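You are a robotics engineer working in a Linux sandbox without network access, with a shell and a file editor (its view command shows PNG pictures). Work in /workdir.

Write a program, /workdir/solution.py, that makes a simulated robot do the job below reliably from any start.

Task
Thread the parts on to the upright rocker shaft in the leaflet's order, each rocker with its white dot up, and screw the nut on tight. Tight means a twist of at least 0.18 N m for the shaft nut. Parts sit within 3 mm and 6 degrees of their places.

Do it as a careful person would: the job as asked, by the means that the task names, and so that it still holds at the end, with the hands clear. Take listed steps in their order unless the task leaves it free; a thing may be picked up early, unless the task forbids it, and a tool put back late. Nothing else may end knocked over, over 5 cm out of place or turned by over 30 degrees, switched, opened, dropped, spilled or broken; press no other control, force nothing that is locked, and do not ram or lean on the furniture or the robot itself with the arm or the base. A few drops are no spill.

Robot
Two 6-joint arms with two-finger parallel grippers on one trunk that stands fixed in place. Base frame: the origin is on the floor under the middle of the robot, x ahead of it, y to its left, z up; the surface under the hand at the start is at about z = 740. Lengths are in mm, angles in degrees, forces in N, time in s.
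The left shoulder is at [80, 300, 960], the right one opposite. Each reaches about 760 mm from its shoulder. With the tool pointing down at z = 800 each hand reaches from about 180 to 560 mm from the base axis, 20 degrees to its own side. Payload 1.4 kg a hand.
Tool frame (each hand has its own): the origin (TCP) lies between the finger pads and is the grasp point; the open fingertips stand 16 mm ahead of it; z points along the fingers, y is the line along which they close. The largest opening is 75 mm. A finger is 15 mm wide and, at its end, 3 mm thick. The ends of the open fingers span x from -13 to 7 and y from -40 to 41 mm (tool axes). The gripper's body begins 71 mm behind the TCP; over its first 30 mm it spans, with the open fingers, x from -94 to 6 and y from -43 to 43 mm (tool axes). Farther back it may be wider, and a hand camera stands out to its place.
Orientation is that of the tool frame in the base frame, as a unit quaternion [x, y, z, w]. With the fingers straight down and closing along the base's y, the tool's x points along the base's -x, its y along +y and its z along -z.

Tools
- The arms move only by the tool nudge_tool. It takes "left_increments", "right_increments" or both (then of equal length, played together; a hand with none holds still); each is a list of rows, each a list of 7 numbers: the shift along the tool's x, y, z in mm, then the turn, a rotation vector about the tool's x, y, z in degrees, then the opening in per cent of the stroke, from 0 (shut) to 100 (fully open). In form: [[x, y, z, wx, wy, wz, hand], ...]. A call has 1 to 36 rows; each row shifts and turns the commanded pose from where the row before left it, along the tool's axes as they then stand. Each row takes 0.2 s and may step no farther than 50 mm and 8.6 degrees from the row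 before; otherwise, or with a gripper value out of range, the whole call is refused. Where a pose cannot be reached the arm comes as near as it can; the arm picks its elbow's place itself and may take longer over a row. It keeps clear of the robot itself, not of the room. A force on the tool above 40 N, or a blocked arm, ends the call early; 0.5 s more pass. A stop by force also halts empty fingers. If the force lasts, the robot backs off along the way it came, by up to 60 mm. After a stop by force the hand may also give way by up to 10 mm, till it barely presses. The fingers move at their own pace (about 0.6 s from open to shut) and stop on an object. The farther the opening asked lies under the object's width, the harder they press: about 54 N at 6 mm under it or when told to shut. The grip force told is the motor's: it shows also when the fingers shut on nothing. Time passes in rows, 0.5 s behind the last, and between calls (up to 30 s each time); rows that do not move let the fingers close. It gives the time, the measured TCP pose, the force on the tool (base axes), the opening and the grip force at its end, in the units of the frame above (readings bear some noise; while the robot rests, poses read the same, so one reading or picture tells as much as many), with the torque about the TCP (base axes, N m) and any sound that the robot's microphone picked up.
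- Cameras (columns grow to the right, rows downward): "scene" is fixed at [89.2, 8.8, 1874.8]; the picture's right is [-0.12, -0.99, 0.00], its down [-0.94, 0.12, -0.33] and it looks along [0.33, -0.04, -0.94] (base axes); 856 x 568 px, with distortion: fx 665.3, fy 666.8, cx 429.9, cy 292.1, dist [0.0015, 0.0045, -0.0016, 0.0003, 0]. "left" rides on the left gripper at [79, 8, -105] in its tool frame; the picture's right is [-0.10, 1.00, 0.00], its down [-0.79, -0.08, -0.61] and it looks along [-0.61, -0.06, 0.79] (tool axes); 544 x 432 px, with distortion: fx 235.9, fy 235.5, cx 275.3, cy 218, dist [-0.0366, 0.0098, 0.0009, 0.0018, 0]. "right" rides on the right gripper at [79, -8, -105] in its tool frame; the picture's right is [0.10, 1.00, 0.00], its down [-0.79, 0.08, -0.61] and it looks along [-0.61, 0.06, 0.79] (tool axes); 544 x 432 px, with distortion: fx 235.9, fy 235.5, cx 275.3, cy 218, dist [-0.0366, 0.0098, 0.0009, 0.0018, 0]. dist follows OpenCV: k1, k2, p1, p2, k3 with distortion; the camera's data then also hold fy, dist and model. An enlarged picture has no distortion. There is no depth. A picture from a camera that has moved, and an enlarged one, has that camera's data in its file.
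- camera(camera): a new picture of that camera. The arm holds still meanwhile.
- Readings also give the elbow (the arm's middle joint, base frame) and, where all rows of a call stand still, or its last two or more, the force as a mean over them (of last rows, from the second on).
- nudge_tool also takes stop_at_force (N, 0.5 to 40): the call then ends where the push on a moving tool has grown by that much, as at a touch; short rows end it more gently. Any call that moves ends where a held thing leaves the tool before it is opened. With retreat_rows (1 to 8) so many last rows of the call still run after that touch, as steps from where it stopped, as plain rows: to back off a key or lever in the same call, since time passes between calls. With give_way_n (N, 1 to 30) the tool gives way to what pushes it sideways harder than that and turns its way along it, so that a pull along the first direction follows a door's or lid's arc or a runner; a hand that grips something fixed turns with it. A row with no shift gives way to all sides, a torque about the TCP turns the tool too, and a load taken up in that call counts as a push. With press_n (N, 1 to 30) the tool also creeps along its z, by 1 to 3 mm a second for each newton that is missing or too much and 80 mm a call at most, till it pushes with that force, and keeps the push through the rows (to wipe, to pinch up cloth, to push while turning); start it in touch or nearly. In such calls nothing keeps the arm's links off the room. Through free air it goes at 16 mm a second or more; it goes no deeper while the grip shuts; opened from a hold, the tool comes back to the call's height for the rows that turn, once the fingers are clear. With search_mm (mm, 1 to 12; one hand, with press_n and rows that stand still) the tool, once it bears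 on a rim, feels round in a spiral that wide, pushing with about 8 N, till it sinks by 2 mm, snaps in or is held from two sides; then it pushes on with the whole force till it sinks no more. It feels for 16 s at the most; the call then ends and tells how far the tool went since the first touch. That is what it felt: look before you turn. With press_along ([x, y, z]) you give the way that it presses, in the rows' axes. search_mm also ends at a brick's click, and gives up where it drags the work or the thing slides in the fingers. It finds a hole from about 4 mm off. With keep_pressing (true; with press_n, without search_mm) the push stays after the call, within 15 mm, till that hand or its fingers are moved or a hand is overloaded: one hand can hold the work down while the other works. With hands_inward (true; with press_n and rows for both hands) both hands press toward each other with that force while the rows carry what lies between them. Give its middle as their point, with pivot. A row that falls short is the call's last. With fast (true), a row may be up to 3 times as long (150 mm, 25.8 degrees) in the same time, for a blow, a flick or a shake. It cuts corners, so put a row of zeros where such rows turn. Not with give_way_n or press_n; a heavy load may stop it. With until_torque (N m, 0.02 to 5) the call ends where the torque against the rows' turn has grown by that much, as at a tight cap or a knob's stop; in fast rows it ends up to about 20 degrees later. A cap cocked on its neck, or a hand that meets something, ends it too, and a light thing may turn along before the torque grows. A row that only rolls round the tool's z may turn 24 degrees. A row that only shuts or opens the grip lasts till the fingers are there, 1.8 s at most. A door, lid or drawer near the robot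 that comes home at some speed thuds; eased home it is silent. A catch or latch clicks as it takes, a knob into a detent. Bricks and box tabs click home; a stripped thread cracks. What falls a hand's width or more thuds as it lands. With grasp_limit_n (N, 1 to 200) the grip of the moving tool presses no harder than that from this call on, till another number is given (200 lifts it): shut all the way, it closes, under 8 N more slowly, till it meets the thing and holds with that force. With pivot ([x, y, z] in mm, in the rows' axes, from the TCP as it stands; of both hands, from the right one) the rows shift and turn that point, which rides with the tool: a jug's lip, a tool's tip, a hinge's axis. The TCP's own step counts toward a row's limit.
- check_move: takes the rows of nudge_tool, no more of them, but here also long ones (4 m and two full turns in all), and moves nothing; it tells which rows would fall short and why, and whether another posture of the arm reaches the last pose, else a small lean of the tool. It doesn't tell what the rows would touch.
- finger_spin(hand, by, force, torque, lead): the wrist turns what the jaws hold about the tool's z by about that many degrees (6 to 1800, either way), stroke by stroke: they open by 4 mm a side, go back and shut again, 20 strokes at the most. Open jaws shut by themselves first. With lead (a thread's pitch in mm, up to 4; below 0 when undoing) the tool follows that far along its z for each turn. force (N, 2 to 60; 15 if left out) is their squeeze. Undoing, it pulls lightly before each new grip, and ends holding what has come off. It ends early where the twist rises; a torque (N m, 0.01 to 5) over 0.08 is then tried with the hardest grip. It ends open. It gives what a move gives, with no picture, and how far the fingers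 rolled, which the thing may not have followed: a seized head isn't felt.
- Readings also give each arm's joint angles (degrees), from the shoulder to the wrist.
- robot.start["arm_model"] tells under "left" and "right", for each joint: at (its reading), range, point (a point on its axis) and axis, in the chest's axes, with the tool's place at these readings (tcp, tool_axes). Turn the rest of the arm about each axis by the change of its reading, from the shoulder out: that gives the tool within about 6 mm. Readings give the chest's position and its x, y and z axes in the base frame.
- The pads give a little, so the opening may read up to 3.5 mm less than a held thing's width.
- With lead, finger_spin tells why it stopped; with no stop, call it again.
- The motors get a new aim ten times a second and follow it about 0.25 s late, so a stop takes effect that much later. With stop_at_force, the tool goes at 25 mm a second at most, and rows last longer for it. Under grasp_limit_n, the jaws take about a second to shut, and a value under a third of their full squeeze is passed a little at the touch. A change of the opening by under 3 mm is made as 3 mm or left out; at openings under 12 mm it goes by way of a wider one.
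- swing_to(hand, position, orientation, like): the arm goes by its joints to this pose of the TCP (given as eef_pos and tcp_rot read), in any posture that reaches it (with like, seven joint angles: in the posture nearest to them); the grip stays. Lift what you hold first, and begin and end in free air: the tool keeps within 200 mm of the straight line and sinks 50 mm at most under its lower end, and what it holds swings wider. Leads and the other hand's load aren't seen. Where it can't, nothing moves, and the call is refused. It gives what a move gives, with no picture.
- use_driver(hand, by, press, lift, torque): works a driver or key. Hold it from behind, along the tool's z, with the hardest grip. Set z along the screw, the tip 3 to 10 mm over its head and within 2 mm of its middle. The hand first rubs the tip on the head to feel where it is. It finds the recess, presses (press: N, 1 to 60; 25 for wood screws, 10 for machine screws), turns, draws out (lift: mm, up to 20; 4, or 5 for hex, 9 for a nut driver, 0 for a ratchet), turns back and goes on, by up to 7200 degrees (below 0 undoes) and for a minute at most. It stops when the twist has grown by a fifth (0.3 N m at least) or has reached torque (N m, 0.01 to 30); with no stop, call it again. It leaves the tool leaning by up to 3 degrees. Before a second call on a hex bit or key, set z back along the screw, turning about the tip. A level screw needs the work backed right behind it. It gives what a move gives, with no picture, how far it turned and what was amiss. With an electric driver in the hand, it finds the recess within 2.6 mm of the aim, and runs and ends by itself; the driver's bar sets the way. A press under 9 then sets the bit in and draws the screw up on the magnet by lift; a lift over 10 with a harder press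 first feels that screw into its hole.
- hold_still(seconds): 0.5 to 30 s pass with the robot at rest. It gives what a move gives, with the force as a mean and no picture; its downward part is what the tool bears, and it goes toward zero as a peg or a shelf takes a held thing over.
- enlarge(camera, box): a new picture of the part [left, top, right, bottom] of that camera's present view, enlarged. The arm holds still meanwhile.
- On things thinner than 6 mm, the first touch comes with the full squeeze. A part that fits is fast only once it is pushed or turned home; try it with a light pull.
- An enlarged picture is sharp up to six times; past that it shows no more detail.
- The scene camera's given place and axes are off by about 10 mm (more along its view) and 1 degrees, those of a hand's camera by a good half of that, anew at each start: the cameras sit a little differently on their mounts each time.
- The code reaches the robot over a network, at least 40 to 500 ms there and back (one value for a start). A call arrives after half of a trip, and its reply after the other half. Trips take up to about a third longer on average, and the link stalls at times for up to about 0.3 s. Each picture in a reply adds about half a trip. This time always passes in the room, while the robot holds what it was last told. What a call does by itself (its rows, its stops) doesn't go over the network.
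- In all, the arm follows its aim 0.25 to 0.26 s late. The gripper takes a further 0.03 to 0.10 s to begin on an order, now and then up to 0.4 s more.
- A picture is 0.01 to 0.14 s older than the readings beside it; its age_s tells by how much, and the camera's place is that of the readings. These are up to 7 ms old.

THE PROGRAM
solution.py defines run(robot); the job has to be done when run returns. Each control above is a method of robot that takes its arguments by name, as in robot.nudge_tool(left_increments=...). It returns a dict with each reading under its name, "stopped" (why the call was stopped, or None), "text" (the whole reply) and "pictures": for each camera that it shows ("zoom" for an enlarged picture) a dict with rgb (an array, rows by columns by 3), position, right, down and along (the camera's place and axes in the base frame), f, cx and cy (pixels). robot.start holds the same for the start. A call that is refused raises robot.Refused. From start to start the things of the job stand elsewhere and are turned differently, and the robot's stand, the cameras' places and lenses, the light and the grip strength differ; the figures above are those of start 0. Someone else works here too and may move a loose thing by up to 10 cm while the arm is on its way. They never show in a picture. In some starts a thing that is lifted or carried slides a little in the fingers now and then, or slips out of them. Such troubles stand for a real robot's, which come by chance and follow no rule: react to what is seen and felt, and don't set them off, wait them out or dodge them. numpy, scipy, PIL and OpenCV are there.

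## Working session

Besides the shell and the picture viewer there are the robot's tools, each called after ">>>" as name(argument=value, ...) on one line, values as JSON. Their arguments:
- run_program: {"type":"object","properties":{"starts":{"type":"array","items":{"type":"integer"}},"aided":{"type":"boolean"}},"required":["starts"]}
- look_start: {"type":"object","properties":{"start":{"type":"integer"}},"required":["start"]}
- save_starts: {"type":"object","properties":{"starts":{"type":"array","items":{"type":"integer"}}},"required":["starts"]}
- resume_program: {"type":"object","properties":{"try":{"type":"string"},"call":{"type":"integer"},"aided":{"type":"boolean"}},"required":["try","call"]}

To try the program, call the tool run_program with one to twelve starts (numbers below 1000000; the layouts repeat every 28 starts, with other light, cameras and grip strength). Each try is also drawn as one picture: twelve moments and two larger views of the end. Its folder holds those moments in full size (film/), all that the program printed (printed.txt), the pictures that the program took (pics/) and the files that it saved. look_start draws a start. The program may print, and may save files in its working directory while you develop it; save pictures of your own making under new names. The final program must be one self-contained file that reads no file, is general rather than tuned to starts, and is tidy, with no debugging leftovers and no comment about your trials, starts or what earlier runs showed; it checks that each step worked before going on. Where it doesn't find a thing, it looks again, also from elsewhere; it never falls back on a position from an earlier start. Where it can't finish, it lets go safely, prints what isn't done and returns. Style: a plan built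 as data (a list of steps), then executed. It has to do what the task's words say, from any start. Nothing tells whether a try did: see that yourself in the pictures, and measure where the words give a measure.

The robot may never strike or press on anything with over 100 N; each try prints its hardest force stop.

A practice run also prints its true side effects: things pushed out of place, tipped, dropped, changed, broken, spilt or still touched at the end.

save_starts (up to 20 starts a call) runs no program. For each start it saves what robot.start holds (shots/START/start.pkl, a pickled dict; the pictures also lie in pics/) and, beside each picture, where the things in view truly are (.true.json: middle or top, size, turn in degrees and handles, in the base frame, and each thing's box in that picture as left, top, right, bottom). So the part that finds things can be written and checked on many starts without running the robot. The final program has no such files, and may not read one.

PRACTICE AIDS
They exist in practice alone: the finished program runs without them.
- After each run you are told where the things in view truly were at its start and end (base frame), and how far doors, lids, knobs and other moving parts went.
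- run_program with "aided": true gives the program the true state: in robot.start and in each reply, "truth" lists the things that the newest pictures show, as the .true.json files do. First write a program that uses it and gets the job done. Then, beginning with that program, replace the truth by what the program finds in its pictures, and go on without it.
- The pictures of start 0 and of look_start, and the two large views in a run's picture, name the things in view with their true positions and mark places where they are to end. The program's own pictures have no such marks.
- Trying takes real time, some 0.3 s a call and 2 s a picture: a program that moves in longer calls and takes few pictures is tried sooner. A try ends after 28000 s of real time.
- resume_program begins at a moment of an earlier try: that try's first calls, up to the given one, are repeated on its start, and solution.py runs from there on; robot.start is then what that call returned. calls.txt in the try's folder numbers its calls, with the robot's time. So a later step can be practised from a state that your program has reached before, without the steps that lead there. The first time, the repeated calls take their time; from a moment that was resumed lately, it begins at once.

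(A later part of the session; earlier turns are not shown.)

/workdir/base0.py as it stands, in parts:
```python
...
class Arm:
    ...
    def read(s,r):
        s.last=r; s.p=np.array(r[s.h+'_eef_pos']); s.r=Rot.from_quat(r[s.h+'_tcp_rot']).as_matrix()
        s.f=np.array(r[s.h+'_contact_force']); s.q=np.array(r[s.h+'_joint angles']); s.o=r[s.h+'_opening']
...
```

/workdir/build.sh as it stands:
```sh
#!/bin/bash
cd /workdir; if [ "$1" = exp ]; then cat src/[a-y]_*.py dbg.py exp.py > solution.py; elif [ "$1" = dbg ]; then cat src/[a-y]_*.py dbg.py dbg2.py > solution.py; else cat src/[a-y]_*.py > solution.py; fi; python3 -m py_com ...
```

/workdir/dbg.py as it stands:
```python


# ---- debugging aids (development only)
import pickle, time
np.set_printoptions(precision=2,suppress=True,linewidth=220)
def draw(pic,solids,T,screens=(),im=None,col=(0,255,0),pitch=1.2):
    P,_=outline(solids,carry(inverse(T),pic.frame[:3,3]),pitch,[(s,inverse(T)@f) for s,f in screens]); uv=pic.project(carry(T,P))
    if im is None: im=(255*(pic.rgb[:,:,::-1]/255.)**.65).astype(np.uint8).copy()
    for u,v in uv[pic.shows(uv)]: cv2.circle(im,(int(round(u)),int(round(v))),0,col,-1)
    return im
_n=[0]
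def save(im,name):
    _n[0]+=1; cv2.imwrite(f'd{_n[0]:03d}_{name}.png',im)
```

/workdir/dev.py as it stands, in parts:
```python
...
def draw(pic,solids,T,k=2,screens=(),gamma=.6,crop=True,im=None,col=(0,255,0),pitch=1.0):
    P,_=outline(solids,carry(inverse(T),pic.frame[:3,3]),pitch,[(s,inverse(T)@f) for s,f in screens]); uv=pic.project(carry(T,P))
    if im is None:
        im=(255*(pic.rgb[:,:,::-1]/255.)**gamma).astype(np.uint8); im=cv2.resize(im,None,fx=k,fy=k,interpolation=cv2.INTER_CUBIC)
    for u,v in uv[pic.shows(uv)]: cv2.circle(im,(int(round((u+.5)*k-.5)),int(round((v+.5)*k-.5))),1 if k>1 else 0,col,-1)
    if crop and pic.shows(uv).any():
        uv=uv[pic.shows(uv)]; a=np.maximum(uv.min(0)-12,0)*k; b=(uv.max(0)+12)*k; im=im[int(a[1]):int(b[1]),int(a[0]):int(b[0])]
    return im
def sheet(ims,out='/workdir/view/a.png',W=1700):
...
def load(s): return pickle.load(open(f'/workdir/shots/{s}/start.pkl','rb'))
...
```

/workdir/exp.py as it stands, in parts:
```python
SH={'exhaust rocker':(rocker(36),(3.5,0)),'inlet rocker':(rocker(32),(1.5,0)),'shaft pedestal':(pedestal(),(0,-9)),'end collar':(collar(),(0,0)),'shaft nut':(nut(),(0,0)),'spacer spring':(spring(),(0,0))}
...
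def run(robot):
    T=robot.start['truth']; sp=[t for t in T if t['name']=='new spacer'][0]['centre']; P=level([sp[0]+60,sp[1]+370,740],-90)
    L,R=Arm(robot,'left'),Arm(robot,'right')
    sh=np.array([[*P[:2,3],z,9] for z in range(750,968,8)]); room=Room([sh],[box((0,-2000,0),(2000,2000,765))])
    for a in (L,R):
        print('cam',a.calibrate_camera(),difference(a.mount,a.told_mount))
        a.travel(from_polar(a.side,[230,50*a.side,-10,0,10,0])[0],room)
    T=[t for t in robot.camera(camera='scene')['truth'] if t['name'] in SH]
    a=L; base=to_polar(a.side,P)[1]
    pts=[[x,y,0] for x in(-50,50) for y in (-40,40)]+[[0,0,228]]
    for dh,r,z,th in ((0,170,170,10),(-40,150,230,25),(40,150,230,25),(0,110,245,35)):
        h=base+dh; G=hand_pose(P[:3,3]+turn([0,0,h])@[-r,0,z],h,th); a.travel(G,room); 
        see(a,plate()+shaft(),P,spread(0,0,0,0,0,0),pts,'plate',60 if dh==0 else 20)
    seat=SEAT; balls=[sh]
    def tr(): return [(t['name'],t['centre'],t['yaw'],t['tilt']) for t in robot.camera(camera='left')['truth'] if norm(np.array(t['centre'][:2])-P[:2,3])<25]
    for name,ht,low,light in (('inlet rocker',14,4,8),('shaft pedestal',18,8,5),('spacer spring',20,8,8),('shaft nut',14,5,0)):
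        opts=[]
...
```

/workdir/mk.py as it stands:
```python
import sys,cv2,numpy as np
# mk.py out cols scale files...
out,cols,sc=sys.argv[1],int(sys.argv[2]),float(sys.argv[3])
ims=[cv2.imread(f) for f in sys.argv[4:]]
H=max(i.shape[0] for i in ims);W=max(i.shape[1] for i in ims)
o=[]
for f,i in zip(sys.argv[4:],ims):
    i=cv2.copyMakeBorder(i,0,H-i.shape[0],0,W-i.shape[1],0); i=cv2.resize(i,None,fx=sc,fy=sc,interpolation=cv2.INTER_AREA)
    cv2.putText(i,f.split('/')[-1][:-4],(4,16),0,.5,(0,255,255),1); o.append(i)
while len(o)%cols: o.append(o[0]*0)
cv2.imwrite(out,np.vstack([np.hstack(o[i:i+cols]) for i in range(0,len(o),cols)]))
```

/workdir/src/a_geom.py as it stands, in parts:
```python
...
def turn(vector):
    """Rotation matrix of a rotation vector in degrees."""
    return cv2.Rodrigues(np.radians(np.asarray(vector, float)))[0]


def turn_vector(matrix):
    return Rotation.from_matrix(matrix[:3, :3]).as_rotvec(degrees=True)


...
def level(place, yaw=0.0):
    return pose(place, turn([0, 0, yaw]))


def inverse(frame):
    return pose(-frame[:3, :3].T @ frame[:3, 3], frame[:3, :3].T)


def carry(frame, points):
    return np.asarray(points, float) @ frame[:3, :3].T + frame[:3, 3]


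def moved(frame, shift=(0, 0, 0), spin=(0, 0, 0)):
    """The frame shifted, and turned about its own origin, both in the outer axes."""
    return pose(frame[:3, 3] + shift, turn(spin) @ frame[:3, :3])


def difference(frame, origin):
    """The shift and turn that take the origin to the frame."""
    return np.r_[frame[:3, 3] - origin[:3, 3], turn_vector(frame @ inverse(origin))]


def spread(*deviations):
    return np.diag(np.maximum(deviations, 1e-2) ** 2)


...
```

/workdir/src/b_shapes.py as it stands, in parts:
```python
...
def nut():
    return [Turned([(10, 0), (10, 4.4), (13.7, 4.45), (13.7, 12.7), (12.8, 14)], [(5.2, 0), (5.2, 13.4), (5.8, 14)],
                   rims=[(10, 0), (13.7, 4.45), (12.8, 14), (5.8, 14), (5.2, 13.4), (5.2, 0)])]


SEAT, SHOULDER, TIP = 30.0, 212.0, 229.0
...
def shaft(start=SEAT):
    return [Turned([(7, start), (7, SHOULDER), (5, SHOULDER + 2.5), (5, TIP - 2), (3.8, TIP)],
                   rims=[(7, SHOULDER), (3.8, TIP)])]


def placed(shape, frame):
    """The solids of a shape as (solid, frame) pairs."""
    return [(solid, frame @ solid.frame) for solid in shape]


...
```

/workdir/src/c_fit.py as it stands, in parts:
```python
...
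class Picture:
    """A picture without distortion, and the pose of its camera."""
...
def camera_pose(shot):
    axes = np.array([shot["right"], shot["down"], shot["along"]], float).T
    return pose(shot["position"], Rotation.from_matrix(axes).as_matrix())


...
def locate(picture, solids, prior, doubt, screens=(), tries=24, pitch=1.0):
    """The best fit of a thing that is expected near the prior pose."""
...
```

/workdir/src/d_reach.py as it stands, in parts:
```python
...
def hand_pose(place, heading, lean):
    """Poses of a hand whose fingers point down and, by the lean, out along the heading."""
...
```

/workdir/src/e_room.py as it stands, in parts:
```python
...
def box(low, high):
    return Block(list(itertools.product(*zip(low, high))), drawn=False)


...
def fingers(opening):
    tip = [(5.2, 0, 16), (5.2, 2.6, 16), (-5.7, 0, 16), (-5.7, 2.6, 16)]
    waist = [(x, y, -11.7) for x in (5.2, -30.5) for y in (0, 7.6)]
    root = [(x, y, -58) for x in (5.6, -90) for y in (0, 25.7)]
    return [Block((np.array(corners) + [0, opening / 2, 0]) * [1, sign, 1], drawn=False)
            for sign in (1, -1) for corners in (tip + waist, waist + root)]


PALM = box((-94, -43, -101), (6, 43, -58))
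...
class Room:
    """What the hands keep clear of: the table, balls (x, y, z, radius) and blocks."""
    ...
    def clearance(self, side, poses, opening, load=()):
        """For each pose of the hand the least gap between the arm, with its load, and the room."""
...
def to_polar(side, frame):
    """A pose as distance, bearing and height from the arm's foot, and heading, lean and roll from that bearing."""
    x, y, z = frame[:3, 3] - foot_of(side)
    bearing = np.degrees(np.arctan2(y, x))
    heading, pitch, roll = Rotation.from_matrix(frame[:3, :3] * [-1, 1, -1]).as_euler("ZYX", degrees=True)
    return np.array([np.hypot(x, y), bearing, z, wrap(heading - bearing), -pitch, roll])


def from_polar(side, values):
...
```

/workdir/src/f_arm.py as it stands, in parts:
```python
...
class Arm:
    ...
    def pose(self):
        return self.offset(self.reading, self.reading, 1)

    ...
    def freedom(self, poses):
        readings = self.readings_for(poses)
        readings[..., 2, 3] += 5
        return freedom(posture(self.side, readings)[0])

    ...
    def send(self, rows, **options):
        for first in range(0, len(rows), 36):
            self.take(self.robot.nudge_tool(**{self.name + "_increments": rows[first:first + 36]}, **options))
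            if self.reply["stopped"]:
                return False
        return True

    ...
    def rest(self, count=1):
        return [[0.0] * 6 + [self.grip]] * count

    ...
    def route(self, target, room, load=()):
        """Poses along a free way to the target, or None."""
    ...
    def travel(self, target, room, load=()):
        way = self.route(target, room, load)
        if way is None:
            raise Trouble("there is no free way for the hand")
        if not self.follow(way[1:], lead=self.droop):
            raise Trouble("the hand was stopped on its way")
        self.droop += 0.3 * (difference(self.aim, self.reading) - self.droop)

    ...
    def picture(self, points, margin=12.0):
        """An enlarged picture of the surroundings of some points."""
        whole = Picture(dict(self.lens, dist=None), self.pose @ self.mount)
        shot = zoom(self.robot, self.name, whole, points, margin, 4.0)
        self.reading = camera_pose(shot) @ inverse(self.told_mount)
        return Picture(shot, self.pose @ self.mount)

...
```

```bash
cd /workdir && cut -c1-200 runs/010_start2/printed.txt | head -72; python3 mk.py view/a.png 4 0.75 runs/010_start2/d0{06,07,09,10,12,13,15,16}*.png
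```

```text
cam 0.9908567896694225 [ 13.71  -2.44 -13.93  -0.26   0.1    0.17]
cam 0.971984979155294 [-3.64 -2.14  1.43  0.29  0.33  0.4 ]
plate q 0.75 d [-5.18 -0.07 -1.3   0.65  0.6  -0.11] sd [27.42 25.44 22.2   2.86  3.33  2.6 ] -> [0.98 0.79 1.17 0.31 0.37 0.35] 1.26
plate q 0.8 d [ 2.4   0.55 -1.08 -0.09 -0.04 -1.59] sd [4.92 4.89 3.13 0.74 0.85 0.42] -> [0.09 0.27 0.31 0.19 0.05 0.15] 0.41
plate q 0.77 d [ 7.4   5.91  1.52  1.03  0.29 -0.18] sd [3.12 3.47 1.41 0.65 0.37 0.24] -> [0.28 0.08 0.29 0.04 0.18 0.15] 0.34
plate q 0.8 d [ 3.31 -0.82  1.77 -0.23 -0.1  -0.04] sd [1.48 1.39 1.69 0.21 0.22 0.22] -> [0.2  0.16 0.28 0.09 0.11 0.13] 0.53
inlet rocker 90 315.0 [513.06  90.94 740.  ] 135.0
part q 0.81 d [-0.87 -7.26 -1.27  0.07  0.06 -0.99] sd [2.46 1.97 2.46 0.22 0.28 1.02] -> [0.32 0.38 0.36 0.17 0.19 0.14] 0.15
 fine lead [-2.97  0.15 -6.67 -0.04  0.24  0.2 ] miss [ 0.43  0.74  0.25  0.01 -0.22  0.16] F [ 0.3 -0.2  1.7] o 47.9 
over lead [ 4.23 -4.01  4.71 -0.74 -1.15 -0.04] miss [-0.31  0.03  1.21 -0.03 -0.16 -0.09] F [-2.9  2.3 -2.5] o 23.9 
held q 0.7799767554985612 [ 0.55 -1.56 -0.5  -0.1   0.28  0.01]
shaft q 0.8392450325906948 [-0.89 -1.97  0.14 -0.05 -0.    0.01]
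al lead [ 1.38 -1.41  4.09 -0.8  -0.89  0.03] miss [-0.12  0.23  4.13 -0.42 -0.27  0.  ] F [ 2.6 -1.3  1. ] o 23.9 
on lead [ 1.61 -1.81 -2.13 -0.64 -0.44 -0.11] miss [ 0.29 -0.45 -6.23  0.17  0.44 -0.14] F [-1.  -0.7  0.9] o 23.9 
10.5 24.7
lean lead [ 3.12 -2.42  8.7  -1.26 -1.82 -0.08] miss [ 1.47 -0.96  4.56 -0.49 -0.9  -0.11] F [ 3.2 -3.1  0.7] o 24.7 
    [0.05, 0.08, 0.01]
lean lead [ 4.27 -2.57  8.55 -1.28 -2.17 -0.13] miss [ 2.56 -1.12  4.37 -0.51 -1.25 -0.16] F [ 3.1 -1.8  0. ] o 24.7 
    [0.04, 0.08, 0.01]
lean lead [ 5.01 -2.7   9.33 -1.29 -2.31 -0.13] miss [ 3.27 -1.26  5.1  -0.54 -1.4  -0.16] F [ 1.2 -1.   0.5] o 24.7 
    [0.07, 0.14, 0.0]
[('inlet rocker', [403.0, 41.0, 915.0], 142.0, 5)]
held 0.5116504955778947 [ 1.57  1.64 -4.54 -0.18  0.05  2.58] 144.76180059761649 1.4423766372683644
down lead [ 3.4  -2.32  3.04 -0.52 -1.24 -0.22] miss [ 1.94 -1.02 -1.09  0.26 -0.36 -0.24] F [ 0.4 -0.5  1. ] o 24.3 
down lead [ 2.22 -0.83  0.46 -0.38 -0.74  0.01] miss [ 0.95  0.4  -3.61  0.41  0.12 -0.01] F [0.  0.  1.5] o 24.3 
down lead [ 0.33 -0.01 -0.22 -0.1  -0.33 -0.12] miss [-0.83  1.22 -4.3   0.71  0.52 -0.14] F [ 1.4 -0.9  1.7] o 24.3 
down lead [ 0.24  0.19 -1.67 -0.02 -0.14 -0.11] miss [-0.84  1.39 -5.75  0.79  0.71 -0.13] F [-0.4  0.5  2.4] o 24.3 
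down lead [ 0.12  0.47 -0.98 -0.06 -0.11 -0.01] miss [-0.97  1.69 -5.06  0.75  0.75 -0.04] F [-0.7 -0.3  1.8] o 24.3 
[('inlet rocker', [403.0, 41.0, 780.0], 142.0, 5)]
None
back lead [-1.07 -0.36  2.23 -0.31 -0.21 -0.11] miss [-2.32  0.97 -1.84  0.5   0.67 -0.14] F [ 1.5  0.4 -2.8] o 34.6 
[('inlet rocker', [403.0, 41.0, 777.0], 142.0, 0)]
shaft pedestal 90 235.0 [ 290.84 -116.37  740.  ] 145.0
part q 0.86 d [-6.38  0.8   1.89 -0.52  0.14 -0.62] sd [3.02 2.48 1.38 0.24 0.2  1.02] -> [0.16 0.17 0.18 0.14 0.14 0.15] 0.19
 fine lead [-3.04  1.25 -6.14 -0.12  0.6  -0.01] miss [ 0.92  0.31 -0.12 -0.08 -0.55  0.25] F [-0.9  0.3  1.8] o 48.3 
over lead [ 2.06  0.98  4.43 -0.7  -0.74 -0.  ] miss [ 0.13 -0.16  0.37 -0.17 -0.13 -0.  ] F [-2.3  1.7 -3. ] o 25.8 
held q 0.8217220936610213 [ 0.68 -1.43  1.65 -0.13  0.1  -1.66]
shaft q 0.8675926491885675 [ 0.7   0.65 -0.2   0.03 -0.01 -0.01]
al lead [ 1.22  1.22  5.58 -0.94 -1.24 -0.04] miss [-0.98 -0.25  0.51 -0.11 -0.09 -0.13] F [ 3.1 -2.5  0.1] o 25.8 
on lead [ 1.79  1.03 -0.05 -0.25 -0.76  0.05] miss [ 0.65 -0.35 -5.64  0.7   0.45  0.08] F [-0.5 -1.  -0.2] o 25.8 
8.5 26.6
lean lead [ 2.66  0.55  6.4  -1.06 -1.6   0.28] miss [ 1.32 -0.71  0.78 -0.13 -0.36  0.32] F [ 0.7 -2.2 -0.7] o 26.6 
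    [0.07, 0.04, 0.02]
lean lead [ 3.82  0.18  6.97 -1.04 -1.8   0.13] miss [ 2.44 -1.1   1.31 -0.12 -0.56  0.17] F [ 2.1 -1.3 -0.1] o 26.6 
    [0.04, 0.05, 0.01]
lean lead [ 4.04 -0.26  8.93 -1.3  -2.26  0.29] miss [ 2.54 -1.52  3.22 -0.39 -1.    0.33] F [ 2.1 -2.7  0.4] o 26.6 
    [0.05, 0.1, 0.0]
[('inlet rocker', [403.0, 41.0, 777.0], 142.0, 0), ('shaft pedestal', [398.0, 46.0, 920.0], -132.0, 4)]
held 0.877064373494011 [ 0.98  0.05 -1.41 -1.25 -1.34 -1.91] -129.8220390313835 1.0195333586465425
down lead [ 3.18  0.61  0.01 -0.35 -0.93  0.24] miss [ 2.04 -0.86 -5.5   0.58  0.28  0.28] F [-0.6 -0.5  3.1] o 26.2 
down lead [ 2.05  1.89 -0.03 -0.16 -0.58  0.25] miss [ 1.    0.43 -5.55  0.78  0.63  0.29] F [ 0.2 -0.8  1.9] o 26.2 
down lead [ 1.08  3.15 -1.37  0.11 -0.28  0.32] miss [ 0.13  1.64 -6.88  1.06  0.92  0.36] F [-0.3 -0.6  1.1] o 26.2 
down lead [ 0.69  3.25 -2.49  0.37 -0.06  0.28] miss [-0.22  1.71 -7.99  1.32  1.14  0.32] F [ 0.5 -1.6  2.1] o 26.2 
down lead [ 0.76  3.34 -2.54  0.25 -0.1   0.24] miss [-0.13  1.81 -8.04  1.21  1.1   0.28] F [-0.1 -1.7  2.6] o 26.2 
[('inlet rocker', [403.0, 41.0, 777.0], 142.0, 0), ('shaft pedestal', [398.0, 46.0, 799.0], -132.0, 4)]
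None
back lead [-1.43  1.25  0.62  0.09  0.07  0.03] miss [-2.48 -0.17 -4.9   1.04  1.29  0.07] F [ 1.4 -2.6 -2.4] o 36.5 
[('inlet rocker', [403.0, 41.0, 777.0], 142.0, 0), ('shaft pedestal', [398.0, 46.0, 793.0], -131.0, 1)]
spacer spring 90 -96.67483799052921 [309.  36. 740.] -92.0
part q 0.67 d [ 3.16 -3.15 -0.18  0.04 -0.05  0.01] sd [1.57 1.82 1.22 0.19 0.2  1.02] -> [0.09 0.45 0.34 0.18 0.17 1.02] 0.05
 fine lead [-2.27  0.17 -3.61 -0.2   0.8  -0.28] miss [-0.01 -0.13  0.52  0.05  0.09 -0.04] F [-0.4 -0.6  1.4] o 48.3 
over lead [ 1.37 -0.37 -0.21 -0.1  -0.09  0.17] miss [ 0.68  0.48 -0.01  0.11 -0.21  0.43] F [ 0.9 -0.3  0.4] o 20.1 
held q 0.7401846463759981 [ 1.19 -0.97  3.07  0.23  0.48 -0.  ]
shaft q 0.9172403147654076 [ 0.39  0.39 -0.22  0.    0.01 -0.  ]
al lead [ 1.15 -0.13  3.75 -0.59 -0.85 -0.27] miss [-0.06  0.04  3.2  -0.14 -0.32 -0.17] F [ 3.2 -2.8  2.4] o 20.1 
on lead [ 0.52  1.05 -4.63  0.01 -0.23 -0.43] miss [-0.47  1.07 -8.31  0.61  0.59 -0.16] F [ 0.1 -1.2  1.5] o 20.1 
10.4 20.9
lean lead [ 2.02  0.21  4.33 -0.68 -1.32  0.1 ] miss [ 0.72  0.3   0.57 -0.11 -0.47  0.37] F [ 2.6 -2.7  1.2] o 20.9 
    [0.07, 0.07, 0.03]
lean lead [ 3.11 -0.52  4.51 -1.08 -1.78  0.13] miss [ 1.68 -0.4   0.71 -0.53 -0.92  0.4 ] F [ 1.6 -1.9  0.8] o 20.9 
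    [0.02, -0.05, 0.06]
lean lead [ 3.85 -0.69  5.9  -1.19 -1.92  0.24] miss [ 2.37 -0.59  2.04 -0.64 -1.06  0.51] F [ 0.8 -1.2  0.5] o 20.9 
```

View /workdir/view/a.png

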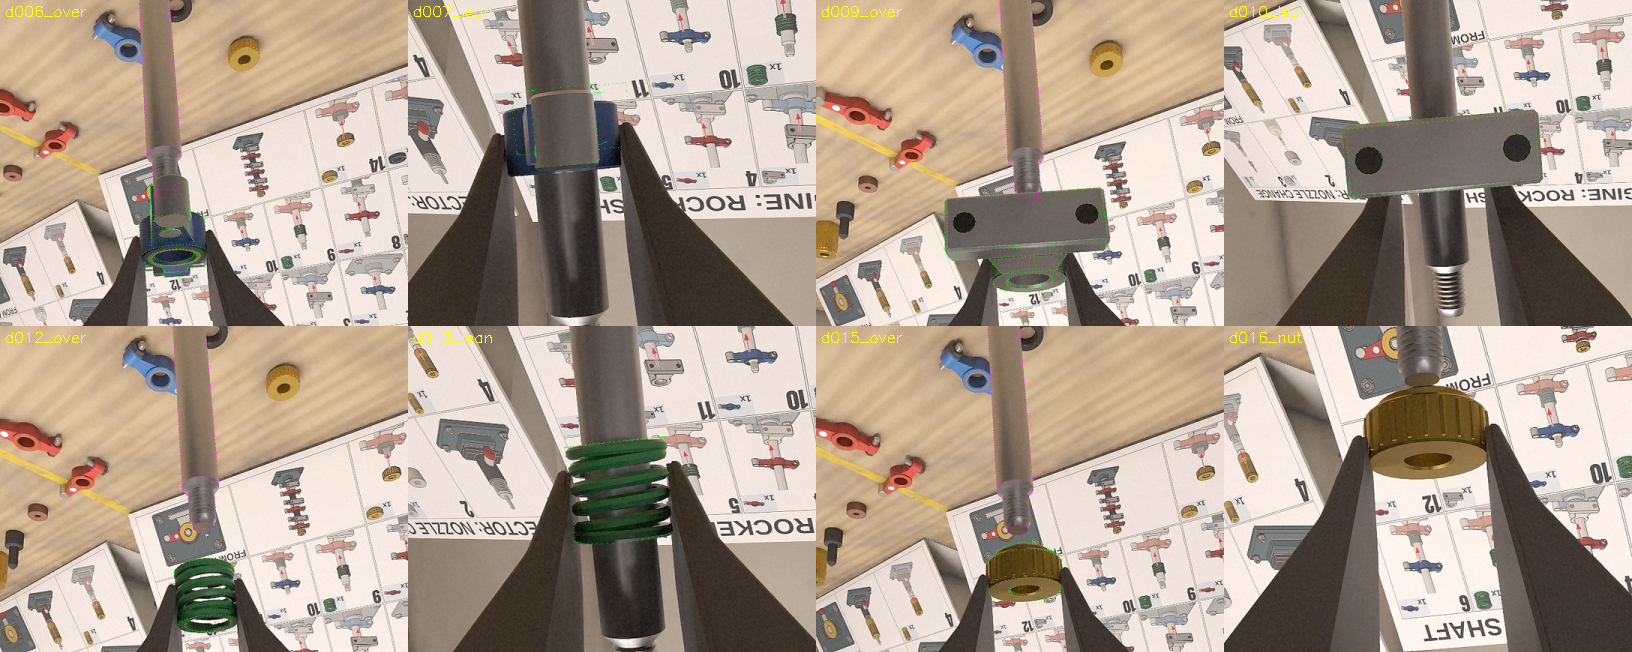

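```bash
cd /workdir && cut -c1-200 runs/010_start2/printed.txt | sed -n 73,92p; python3 - <<'E'
import cv2,numpy as np
a=[cv2.imread(f'runs/010_start2/{n}.png') for n in ('d014_part','d015_over','d016_nut')]
a[1]=cv2.resize(a[1][170:400,130:417],(544,435),interpolation=cv2.INTER_CUBIC)
cv2.imwrite('view/a.png',np.hstack(a))
E
```

```text
    [0.02, 0.11, -0.01]
[('inlet rocker', [403.0, 41.0, 777.0], 142.0, 0), ('spacer spring', [405.0, 40.0, 923.0], -29.0, 3), ('shaft pedestal', [398.0, 46.0, 793.0], -131.0, 1)]
held 0.6607581562046898 [-1.54  0.94 -0.5  -1.43 -0.08  0.02] -32.85246407350944 1.3028742476842414
down lead [ 2.55  0.22 -0.49 -0.32 -0.81  0.23] miss [ 1.41  0.13 -4.14  0.25  0.02  0.51] F [-0.4 -0.5  1.6] o 20.5 
down lead [ 1.49  1.49 -0.85 -0.15 -0.66  0.13] miss [ 0.47  1.38 -4.45  0.43  0.16  0.41] F [-1.5 -0.9  2.6] o 20.5 
down lead [ 0.96  1.84 -2.56  0.13 -0.3   0.19] miss [ 0.04  1.65 -6.15  0.71  0.51  0.46] F [-0.3 -0.1  1.9] o 20.5 
down lead [ 0.91  2.41 -2.14  0.27 -0.24  0.27] miss [-0.01  2.21 -5.74  0.85  0.57  0.55] F [ 0.  -0.7  1.7] o 20.5 
down lead [ 0.7   2.59 -2.72  0.28 -0.23  0.27] miss [-0.18  2.37 -6.3   0.86  0.58  0.55] F [ 0.7 -1.1  1.1] o 20.5 
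[('inlet rocker', [403.0, 41.0, 777.0], 142.0, 0), ('spacer spring', [406.0, 40.0, 817.0], -27.0, 0), ('shaft pedestal', [398.0, 46.0, 793.0], -131.0, 1)]
None
back lead [-1.69  0.34  1.46 -0.15  0.03 -0.2 ] miss [-2.7   0.39 -2.2   0.45  0.87  0.07] F [ 1.  -0.5 -0.7] o 30.4 
[('inlet rocker', [403.0, 41.0, 777.0], 142.0, 0), ('spacer spring', [405.0, 40.0, 812.0], -29.0, 1), ('shaft pedestal', [398.0, 46.0, 793.0], -131.0, 1)]
shaft nut 80.74564852273787 -50.02940176151466 [579.   0. 740.] -127.0
part q 0.36 d [-8.84 -0.8   0.71  0.26 -0.03 -0.22] sd [1.35 1.48 1.48 0.2  0.23 1.02] -> [0.29 0.47 0.48 0.17 0.2  1.02] 0.06
 fine lead [ 0.16 -2.08  1.14 -0.59 -0.02 -0.13] miss [-0.05  0.09  1.37 -0.06  0.08 -0.15] F [-1.   0.3  0.3] o 47.5 
over lead [ 1.44 -1.05  8.27 -1.11 -0.85  0.07] miss [-0.16 -0.33  0.41 -0.21 -0.03  0.01] F [-0.4  0.  -2.1] o 25.8 
held q 0.7328366207495219 [ 0.56 -0.2  -2.84  0.53 -0.05 -0.  ]
shaft q 0.9206253461314788 [-0.01 -0.66  0.79  0.04 -0.01 -0.  ]
al lead [-0.11 -0.84  4.75 -1.14 -0.65  0.01] miss [-0.49  0.17  0.04  0.05  0.17 -0.21] F [ 4.1 -3.1  1.4] o 25.8 
nut 0 lead [-0.7  -0.63  1.99 -0.87 -0.28 -0.26] miss [-0.47  0.06 -2.74  0.28  0.35 -0.27] F [ 3.  -2.1  1.8] o 25.8 
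```

View /workdir/view/a.png

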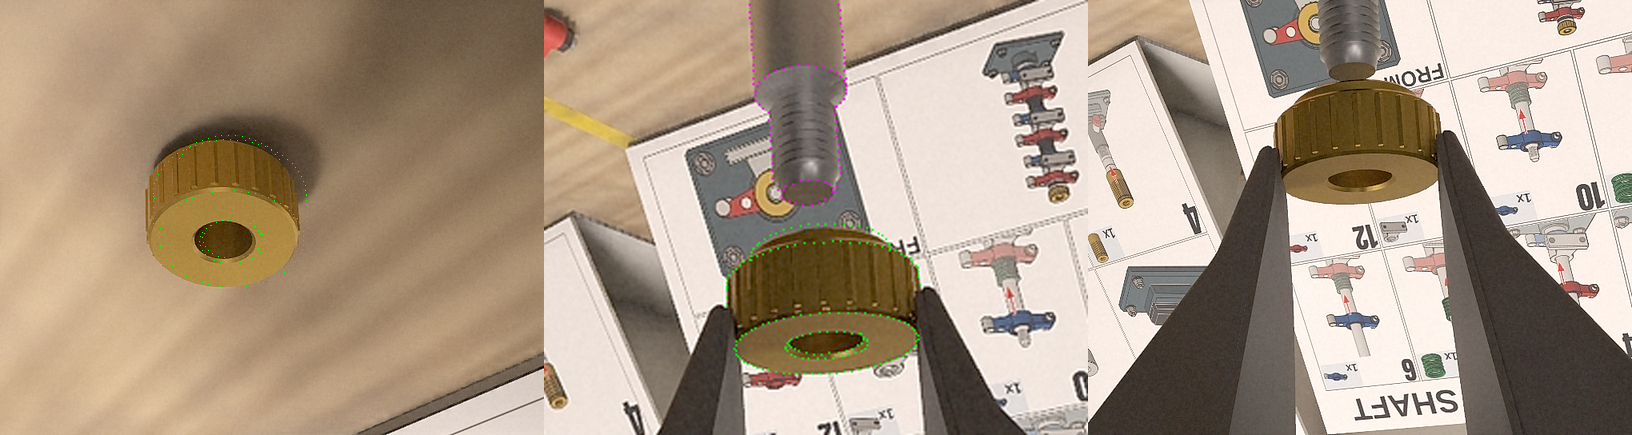

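```bash
cd /workdir && ls runs/010_start2/pics | tr '\n' ' ' | cut -c1-1800; echo; tail -75 runs/010_start2/calls.txt | head -32 | cut -c1-150; f=$(ls runs/010_start2/pics/*zoom*.json | tail -2 | head -1); echo $f; cat $f | tr -d ' \n'
```

```text
000_left.json 000_left.png 000_right.json 000_right.png 000_scene.json 000_scene.png 001_zoom.json 001_zoom.png 003_zoom.json 003_zoom.png 006_scene.json 006_scene.png 008_zoom.json 008_zoom.png 011_zoom.json 011_zoom.png 014_zoom.json 014_zoom.png 016_zoom.json 016_zoom.png 020_zoom.json 020_zoom.png 031_zoom.json 031_zoom.png 041_left.json 041_left.png 042_zoom.json 042_zoom.png 050_left.json 050_left.png 054_left.json 054_left.png 058_zoom.json 058_zoom.png 069_zoom.json 069_zoom.png 079_left.json 079_left.png 081_zoom.json 081_zoom.png 089_left.json 089_left.png 093_left.json 093_left.png 096_zoom.json 096_zoom.png 105_zoom.json 105_zoom.png 114_left.json 114_left.png 115_zoom.json 115_zoom.png 123_left.json 123_left.png 127_left.json 127_left.png 130_zoom.json 130_zoom.png 147_zoom.json 147_zoom.png 156_left.json 156_left.png 157_zoom.json 157_zoom.png 162_left.json 162_left.png 168_left.json 168_left.png 174_left.json 174_left.png 180_left.json 180_left.png 186_left.json 186_left.png 192_left.json 192_left.png 198_left.json 198_left.png 204_left.json 204_left.png 206_zoom.json 206_zoom.png 

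97 158.3 s nudge_tool
98 159.5 s nudge_tool
99 160.6 s nudge_tool
100 160.8 s camera
101 162.5 s nudge_tool
102 164.9 s nudge_tool
103 165.2 s camera
104 166.4 s nudge_tool
105 170.9 s nudge_tool
106 171.1 s enlarge
107 173.3 s nudge_tool
108 174.5 s nudge_tool
109 175.6 s nudge_tool
110 176.8 s nudge_tool
111 177.9 s nudge_tool
112 179.1 s nudge_tool
113 180.2 s nudge_tool
114 182.4 s nudge_tool
115 186.7 s nudge_tool
116 187.8 s nudge_tool
117 189.0 s nudge_tool
118 190.1 s nudge_tool
119 191.3 s nudge_tool
120 192.5 s nudge_tool
121 192.7 s enlarge
122 194.1 s nudge_tool
123 195.5 s nudge_tool
124 196.8 s nudge_tool
125 198.0 s nudge_tool
126 199.2 s nudge_tool
127 200.3 s nudge_tool
128 201.5 s nudge_tool
runs/010_start2/pics/157_zoom.json
{"position":[320.9,122.8,1029.9],"right":[0.6808,0.7296,0.0647],"down":[0.162,-0.2361,0.9581],"along":[0.7143,-0.6418,-0.2789],"f":939.0,"cx":249.4,"cy":217.7,"age_s":0.036}
```

```bash
cd /workdir && cat >> dev.py <<'E'
def shot(path):
    d=json.load(open(path.replace('.png','.json'))); d['rgb']=cv2.imread(path)[:,:,::-1]; return d
E
cat > t9.py <<'E'
from dev import *
R='runs/010_start2/pics/'
d=load(2); told=inverse(pose(d['left_eef_pos'],Rotation.from_quat(d['left_tcp_rot']).as_matrix()))@camera_pose(d['pictures']['left'])
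mt=moved(told,[13.71,-2.44,-13.93],[-.26,.1,.17]); ims=[]
for n,z in (('147',14),('157',2)):
    sh=shot(R+n+'_zoom.png'); T=camera_pose(sh)@inverse(told); pic=Picture(sh,T@mt)
    c=T[:3,3]+T[:3,:3]@[-.5,0,11.5]
    S=placed(nut(),np.eye(4)); scr=placed(fingers(26)+[PALM],T)
    f=locate(pic,S,level(c-[0,0,9]),spread(8,8,6,3,3,.1),scr,tries=60); print(n,'nut',f.quality,f.frame[:3,3],turn_vector(f.frame),'in tool',carry(inverse(T),f.frame[:3,3]),np.sqrt(np.diag(f.doubt)))
    im=draw(pic,S,f.frame,k=2,crop=False,screens=scr)
    SS=placed(shaft(130),pose([0,0,-TIP])); g=locate(pic,SS,level(c-[0,0,9+z]),spread(8,8,3,2,2,.1),tries=60); print('  shaft',g.quality,g.frame[:3,3],turn_vector(g.frame),'rel',f.frame[:3,3]-g.frame[:3,3],np.sqrt(np.diag(g.doubt)))
    ims.append(draw(pic,SS,g.frame,k=2,crop=False,im=im,col=(255,0,255)))
sheet(ims,W=2200)
E
python3 t9.py
```

```text
147 nut 0.8096534077274097 [412.15  42.69 977.59] [ 1.69  0.26 -0.  ] in tool [ 7.36  0.08 22.89] [0.76 0.64 0.38 0.5  0.49 0.1 ]
  shaft 0.9224935327007878 [409.93  43.15 968.26] [ 1.13  0.07 -0.  ] rel [ 2.22 -0.46  9.33] [0.9  0.77 0.7  0.72 0.83 0.1 ]
157 nut 0.8116638126652382 [414.5   39.94 970.84] [ 0.61 -0.48 -0.  ] in tool [ 8.94  0.21 20.77] [0.45 0.38 0.2  0.28 0.28 0.1 ]
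  shaft 0.4460849027063691 [416.29  25.97 975.16] [-1.23  1.07 -0.  ] rel [-1.78 13.98 -4.32] [1.35 1.27 0.73 1.12 1.15 0.1 ]
```

View /workdir/view/a.png

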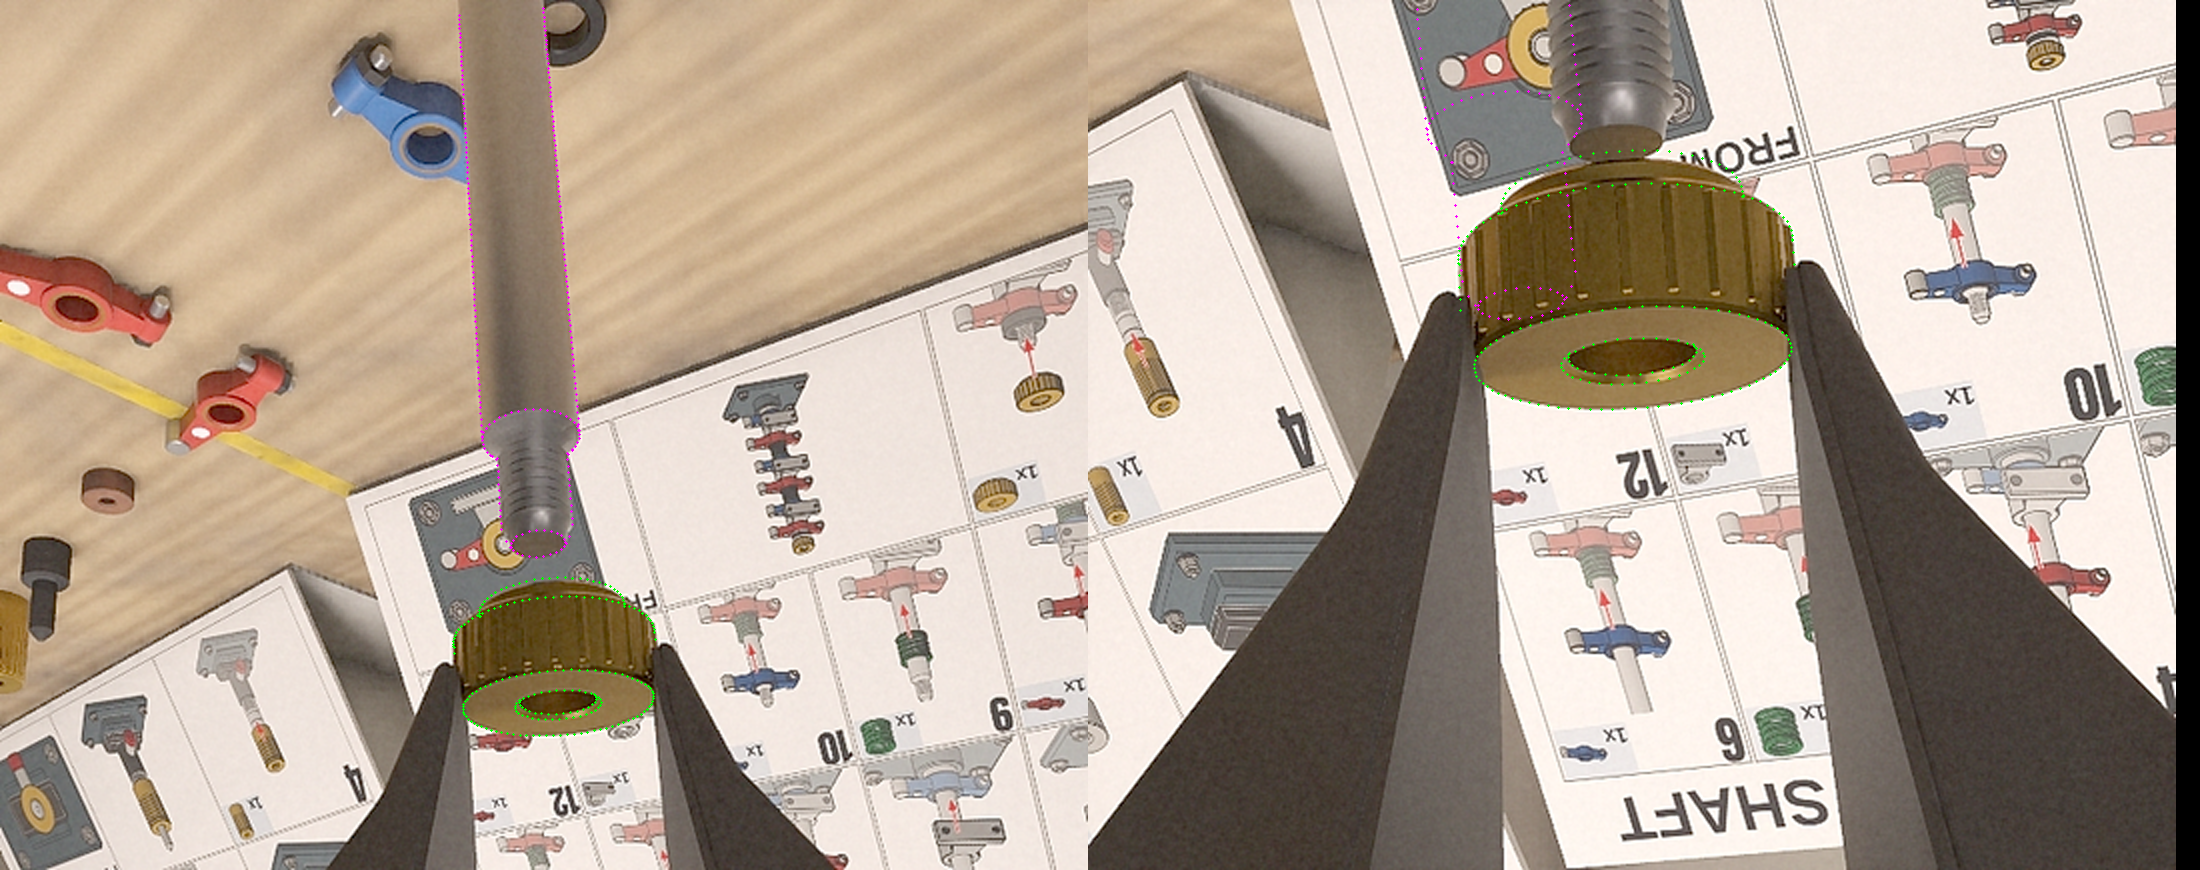

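```bash
cd /workdir && cp exp.py exp_thread.py && python3 - <<'E'
s=open('exp.py').read()
i=s.index("    a=L; base")
s=s[:i]+'''    out=[]; rng=np.random.default_rng(1)
    balls=np.array([[*t['centre'],40] for t in T]); room=Room([sh,balls],[box((0,-2000,0),(2000,2000,765)),box((P[0,3]+230,-2000,0),(2000,2000,1200)),box((P[0,3]+50,P[1,3]+380,0),(2000,2000,1500))])
    for a in (L,R):
        n=0
        while n<26:
            if n<8:
                h=to_polar(a.side,P)[1]+rng.uniform(-70,70); G=hand_pose(P[:3,3]+turn([0,0,h])@[-rng.uniform(50,130),0,rng.uniform(130,260)],h,rng.uniform(10,45)); tgt=P[:3,3]+[0,0,G[2,3]-790]
            else:
                tgt=np.array(T[rng.integers(len(T))]['centre']); h=to_polar(a.side,pose(tgt))[1]+rng.uniform(-90,90); G=hand_pose(tgt+[0,0,rng.uniform(65,120)],h,rng.uniform(5,45))
            if a.freedom(G)<4 or room.clearance(a.side,G[None],75)[0]<15 or a.route(G,room) is None: continue
            a.travel(G,room); a.send(a.rest(2)); n+=1
            c=robot.camera(camera=a.name); z=a.picture([tgt],45) if n%2 else None
            out.append((a.name,a.mount,a.told_mount,c['pictures'][a.name],z and (z.rgb,z.f,z.middle),a.reply[a.name+'_contact_force'],difference(a.aim,a.reading)))
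        a.travel(from_polar(a.side,[230,50*a.side,-10,0,10,0])[0],room)
    T2=[t for t in robot.camera(camera='scene')['truth'] if t['name'] in SH]
    pickle.dump((P,T,T2,out),open('kin.pkl','wb'))
'''
open('exp.py','w').write(s)
E
./build.sh exp
```

```text
(no output)
```

>>> run_program(starts=[2,14,12], aided=true)

```text
start 2: the program ran to its end; ended at 314 s after 190 calls; force stops 0; side effects: none; picture: runs/011_start2/film.png
truly, at the start (base frame, mm): inlet rocker middle [512.0, 92.0, 747.0], turned 135.0 degrees; shaft pedestal middle [320.0, 188.0, 749.0], turned -82.0 degrees; exhaust rocker middle [274.0, -207.0, 747.0], turned 136.0 degrees; spacer spring middle [309.0, 36.0, 750.0], turned -92.0 degrees; inlet rocker middle [639.0, 214.0, 747.0], turned -34.0 degrees; shaft pedestal middle [296.0, -109.0, 749.0], turned 145.0 degrees; exhaust rocker middle [454.0, -214.0, 747.0], turned -167.0 degrees; spacer spring middle [291.0, 265.0, 750.0], turned -9.0 degrees; inlet rocker middle [500.0, -68.0, 747.0], turned 6.0 degrees; shaft pedestal middle [429.0, 177.0, 749.0], turned 31.0 degrees; exhaust rocker middle [534.0, -235.0, 747.0], turned -89.0 degrees; end collar middle [500.0, -15.0, 744.0], turned -62.0 degrees; shaft nut middle [579.0, 0.0, 747.0], turned -127.0 degrees; new nozzle middle [435.0, -330.0, 767.0], turned 90.0 degrees; new spacer middle [345.0, -330.0, 746.0], turned 90.0 degrees; rusty spacer middle [535.0, -330.0, 746.0], turned 90.0 degrees
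truly, at the end (base frame, mm): inlet rocker middle [512.0, 92.0, 747.0], turned 135.0 degrees; shaft pedestal middle [320.0, 188.0, 749.0], turned -82.0 degrees; exhaust rocker middle [274.0, -207.0, 747.0], turned 136.0 degrees; spacer spring middle [309.0, 36.0, 750.0], turned -92.0 degrees; inlet rocker middle [639.0, 214.0, 747.0], turned -34.0 degrees; shaft pedestal middle [296.0, -109.0, 749.0], turned 145.0 degrees; exhaust rocker middle [454.0, -214.0, 747.0], turned -167.0 degrees; spacer spring middle [291.0, 265.0, 750.0], turned -9.0 degrees; inlet rocker middle [500.0, -68.0, 747.0], turned 6.0 degrees; shaft pedestal middle [429.0, 177.0, 749.0], turned 31.0 degrees; exhaust rocker middle [534.0, -235.0, 747.0], turned -89.0 degrees; end collar middle [500.0, -15.0, 744.0], turned -62.0 degrees; shaft nut middle [579.0, 0.0, 747.0], turned -127.0 degrees; new spacer middle [345.0, -330.0, 746.0], turned 90.0 degrees; new nozzle middle [435.0, -330.0, 767.0], turned 90.0 degrees; right spares cupboard door middle [479.0, 688.0, 920.0], turned to 0.0 degrees (shut 0.0, open 105.0)
truly, parts that move: right spares cupboard door turns from 0 (shut) to 105 (open) degrees: 0 at the start, 0 to 0 on the way, 0 at the end
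cam 0.9908569251322373 [ 13.71  -2.43 -13.93  -0.26   0.1    0.18]
cam 0.9733596833394196 [-3.64 -2.14  1.43  0.29  0.33  0.4 ]

start 14: the program ran to its end; ended at 286 s after 192 calls; force stops 0; side effects: none; picture: runs/011_start14/film.png
truly, at the start (base frame, mm): inlet rocker middle [425.0, 107.0, 747.0], turned -83.0 degrees; shaft pedestal middle [337.0, 206.0, 749.0], turned -60.0 degrees; exhaust rocker middle [534.0, -205.0, 747.0], turned 90.0 degrees; spacer spring middle [344.0, -184.0, 750.0], turned -28.0 degrees; inlet rocker middle [493.0, 160.0, 747.0], turned 56.0 degrees; shaft pedestal middle [532.0, -297.0, 749.0], turned 156.0 degrees; exhaust rocker middle [469.0, -164.0, 747.0], turned 67.0 degrees; spacer spring middle [314.0, 132.0, 750.0], turned 84.0 degrees; inlet rocker middle [619.0, -191.0, 747.0], turned -81.0 degrees; shaft pedestal middle [603.0, -111.0, 749.0], turned -89.0 degrees; exhaust rocker middle [333.0, -43.0, 747.0], turned 135.0 degrees; end collar middle [427.0, -335.0, 744.0], turned 37.0 degrees; shaft nut middle [502.0, 83.0, 747.0], turned -119.0 degrees; new spacer middle [395.0, -380.0, 746.0], turned 90.0 degrees; new nozzle middle [485.0, -380.0, 767.0], turned 90.0 degrees; rusty spacer middle [585.0, -380.0, 746.0], turned 90.0 degrees
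truly, at the end (base frame, mm): inlet rocker middle [425.0, 107.0, 747.0], turned -83.0 degrees; shaft pedestal middle [337.0, 206.0, 749.0], turned -60.0 degrees; exhaust rocker middle [534.0, -205.0, 747.0], turned 90.0 degrees; spacer spring middle [344.0, -184.0, 750.0], turned -28.0 degrees; inlet rocker middle [493.0, 160.0, 747.0], turned 56.0 degrees; shaft pedestal middle [561.0, -337.0, 749.0], turned 140.0 degrees; exhaust rocker middle [469.0, -164.0, 747.0], turned 67.0 degrees; spacer spring middle [314.0, 132.0, 750.0], turned 84.0 degrees; inlet rocker middle [619.0, -191.0, 747.0], turned -81.0 degrees; shaft pedestal middle [603.0, -111.0, 749.0], turned -89.0 degrees; exhaust rocker middle [333.0, -43.0, 747.0], turned 135.0 degrees; end collar middle [427.0, -335.0, 744.0], turned 37.0 degrees; shaft nut middle [502.0, 83.0, 747.0], turned -119.0 degrees; new spacer middle [395.0, -380.0, 746.0], turned 90.0 degrees; new nozzle middle [485.0, -380.0, 767.0], turned 90.0 degrees; right spares cupboard door middle [529.0, 638.0, 920.0], turned to 0.0 degrees (shut 0.0, open 105.0)
truly, parts that move: right spares cupboard door turns from 0 (shut) to 105 (open) degrees: 0 at the start, 0 to 0 on the way, 0 at the end
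cam 0.9883827433268503 [ 1.27 -1.76 -6.18  0.31  0.09  0.08]
cam 0.9566964051919166 [ 0.1  -3.97 -0.84  0.22 -0.3  -0.02]

start 12: the program ran to its end; ended at 285 s after 191 calls; force stops 0; side effects: none; picture: runs/011_start12/film.png
truly, at the start (base frame, mm): inlet rocker middle [543.0, -93.0, 747.0], turned 30.0 degrees; shaft pedestal middle [558.0, 104.0, 749.0], turned 171.0 degrees; exhaust rocker middle [327.0, -83.0, 747.0], turned -66.0 degrees; spacer spring middle [249.0, 66.0, 750.0], turned -31.0 degrees; inlet rocker middle [443.0, 102.0, 747.0], turned -75.0 degrees; shaft pedestal middle [489.0, -304.0, 749.0], turned 135.0 degrees; exhaust rocker middle [339.0, -335.0, 747.0], turned 25.0 degrees; spacer spring middle [254.0, -44.0, 750.0], turned 167.0 degrees; inlet rocker middle [381.0, 158.0, 747.0], turned 102.0 degrees; shaft pedestal middle [302.0, 148.0, 749.0], turned -118.0 degrees; exhaust rocker middle [348.0, -179.0, 747.0], turned -163.0 degrees; end collar middle [481.0, -26.0, 744.0], turned -41.0 degrees; shaft nut middle [577.0, -237.0, 747.0], turned -178.0 degrees; new nozzle middle [435.0, -430.0, 767.0], turned 90.0 degrees; new spacer middle [345.0, -430.0, 746.0], turned 90.0 degrees; sooty nozzle middle [545.0, -510.0, 767.0], turned 90.0 degrees
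truly, at the end (base frame, mm): inlet rocker middle [543.0, -93.0, 747.0], turned 30.0 degrees; shaft pedestal middle [558.0, 104.0, 749.0], turned 171.0 degrees; exhaust rocker middle [327.0, -83.0, 747.0], turned -66.0 degrees; spacer spring middle [249.0, 66.0, 750.0], turned -31.0 degrees; inlet rocker middle [443.0, 102.0, 747.0], turned -75.0 degrees; shaft pedestal middle [489.0, -304.0, 749.0], turned 135.0 degrees; exhaust rocker middle [339.0, -335.0, 747.0], turned 25.0 degrees; spacer spring middle [254.0, -44.0, 750.0], turned 167.0 degrees; inlet rocker middle [381.0, 158.0, 747.0], turned 102.0 degrees; shaft pedestal middle [302.0, 148.0, 749.0], turned -118.0 degrees; exhaust rocker middle [348.0, -179.0, 747.0], turned -163.0 degrees; end collar middle [481.0, -26.0, 744.0], turned -41.0 degrees; shaft nut middle [577.0, -237.0, 747.0], turned -178.0 degrees; new spacer middle [345.0, -430.0, 746.0], turned 90.0 degrees; new nozzle middle [435.0, -430.0, 767.0], turned 90.0 degrees; right spares cupboard door middle [479.0, 588.0, 920.0], turned to 0.0 degrees (shut 0.0, open 105.0)
truly, parts that move: right spares cupboard door turns from 0 (shut) to 105 (open) degrees: 0 at the start, 0 to 0 on the way, 0 at the end
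cam 0.9824092860875873 [3.12 1.18 3.6  0.11 0.01 0.07]
cam 0.9914893617021276 [-9.77  3.27  3.26  0.11 -0.11  0.02]
```

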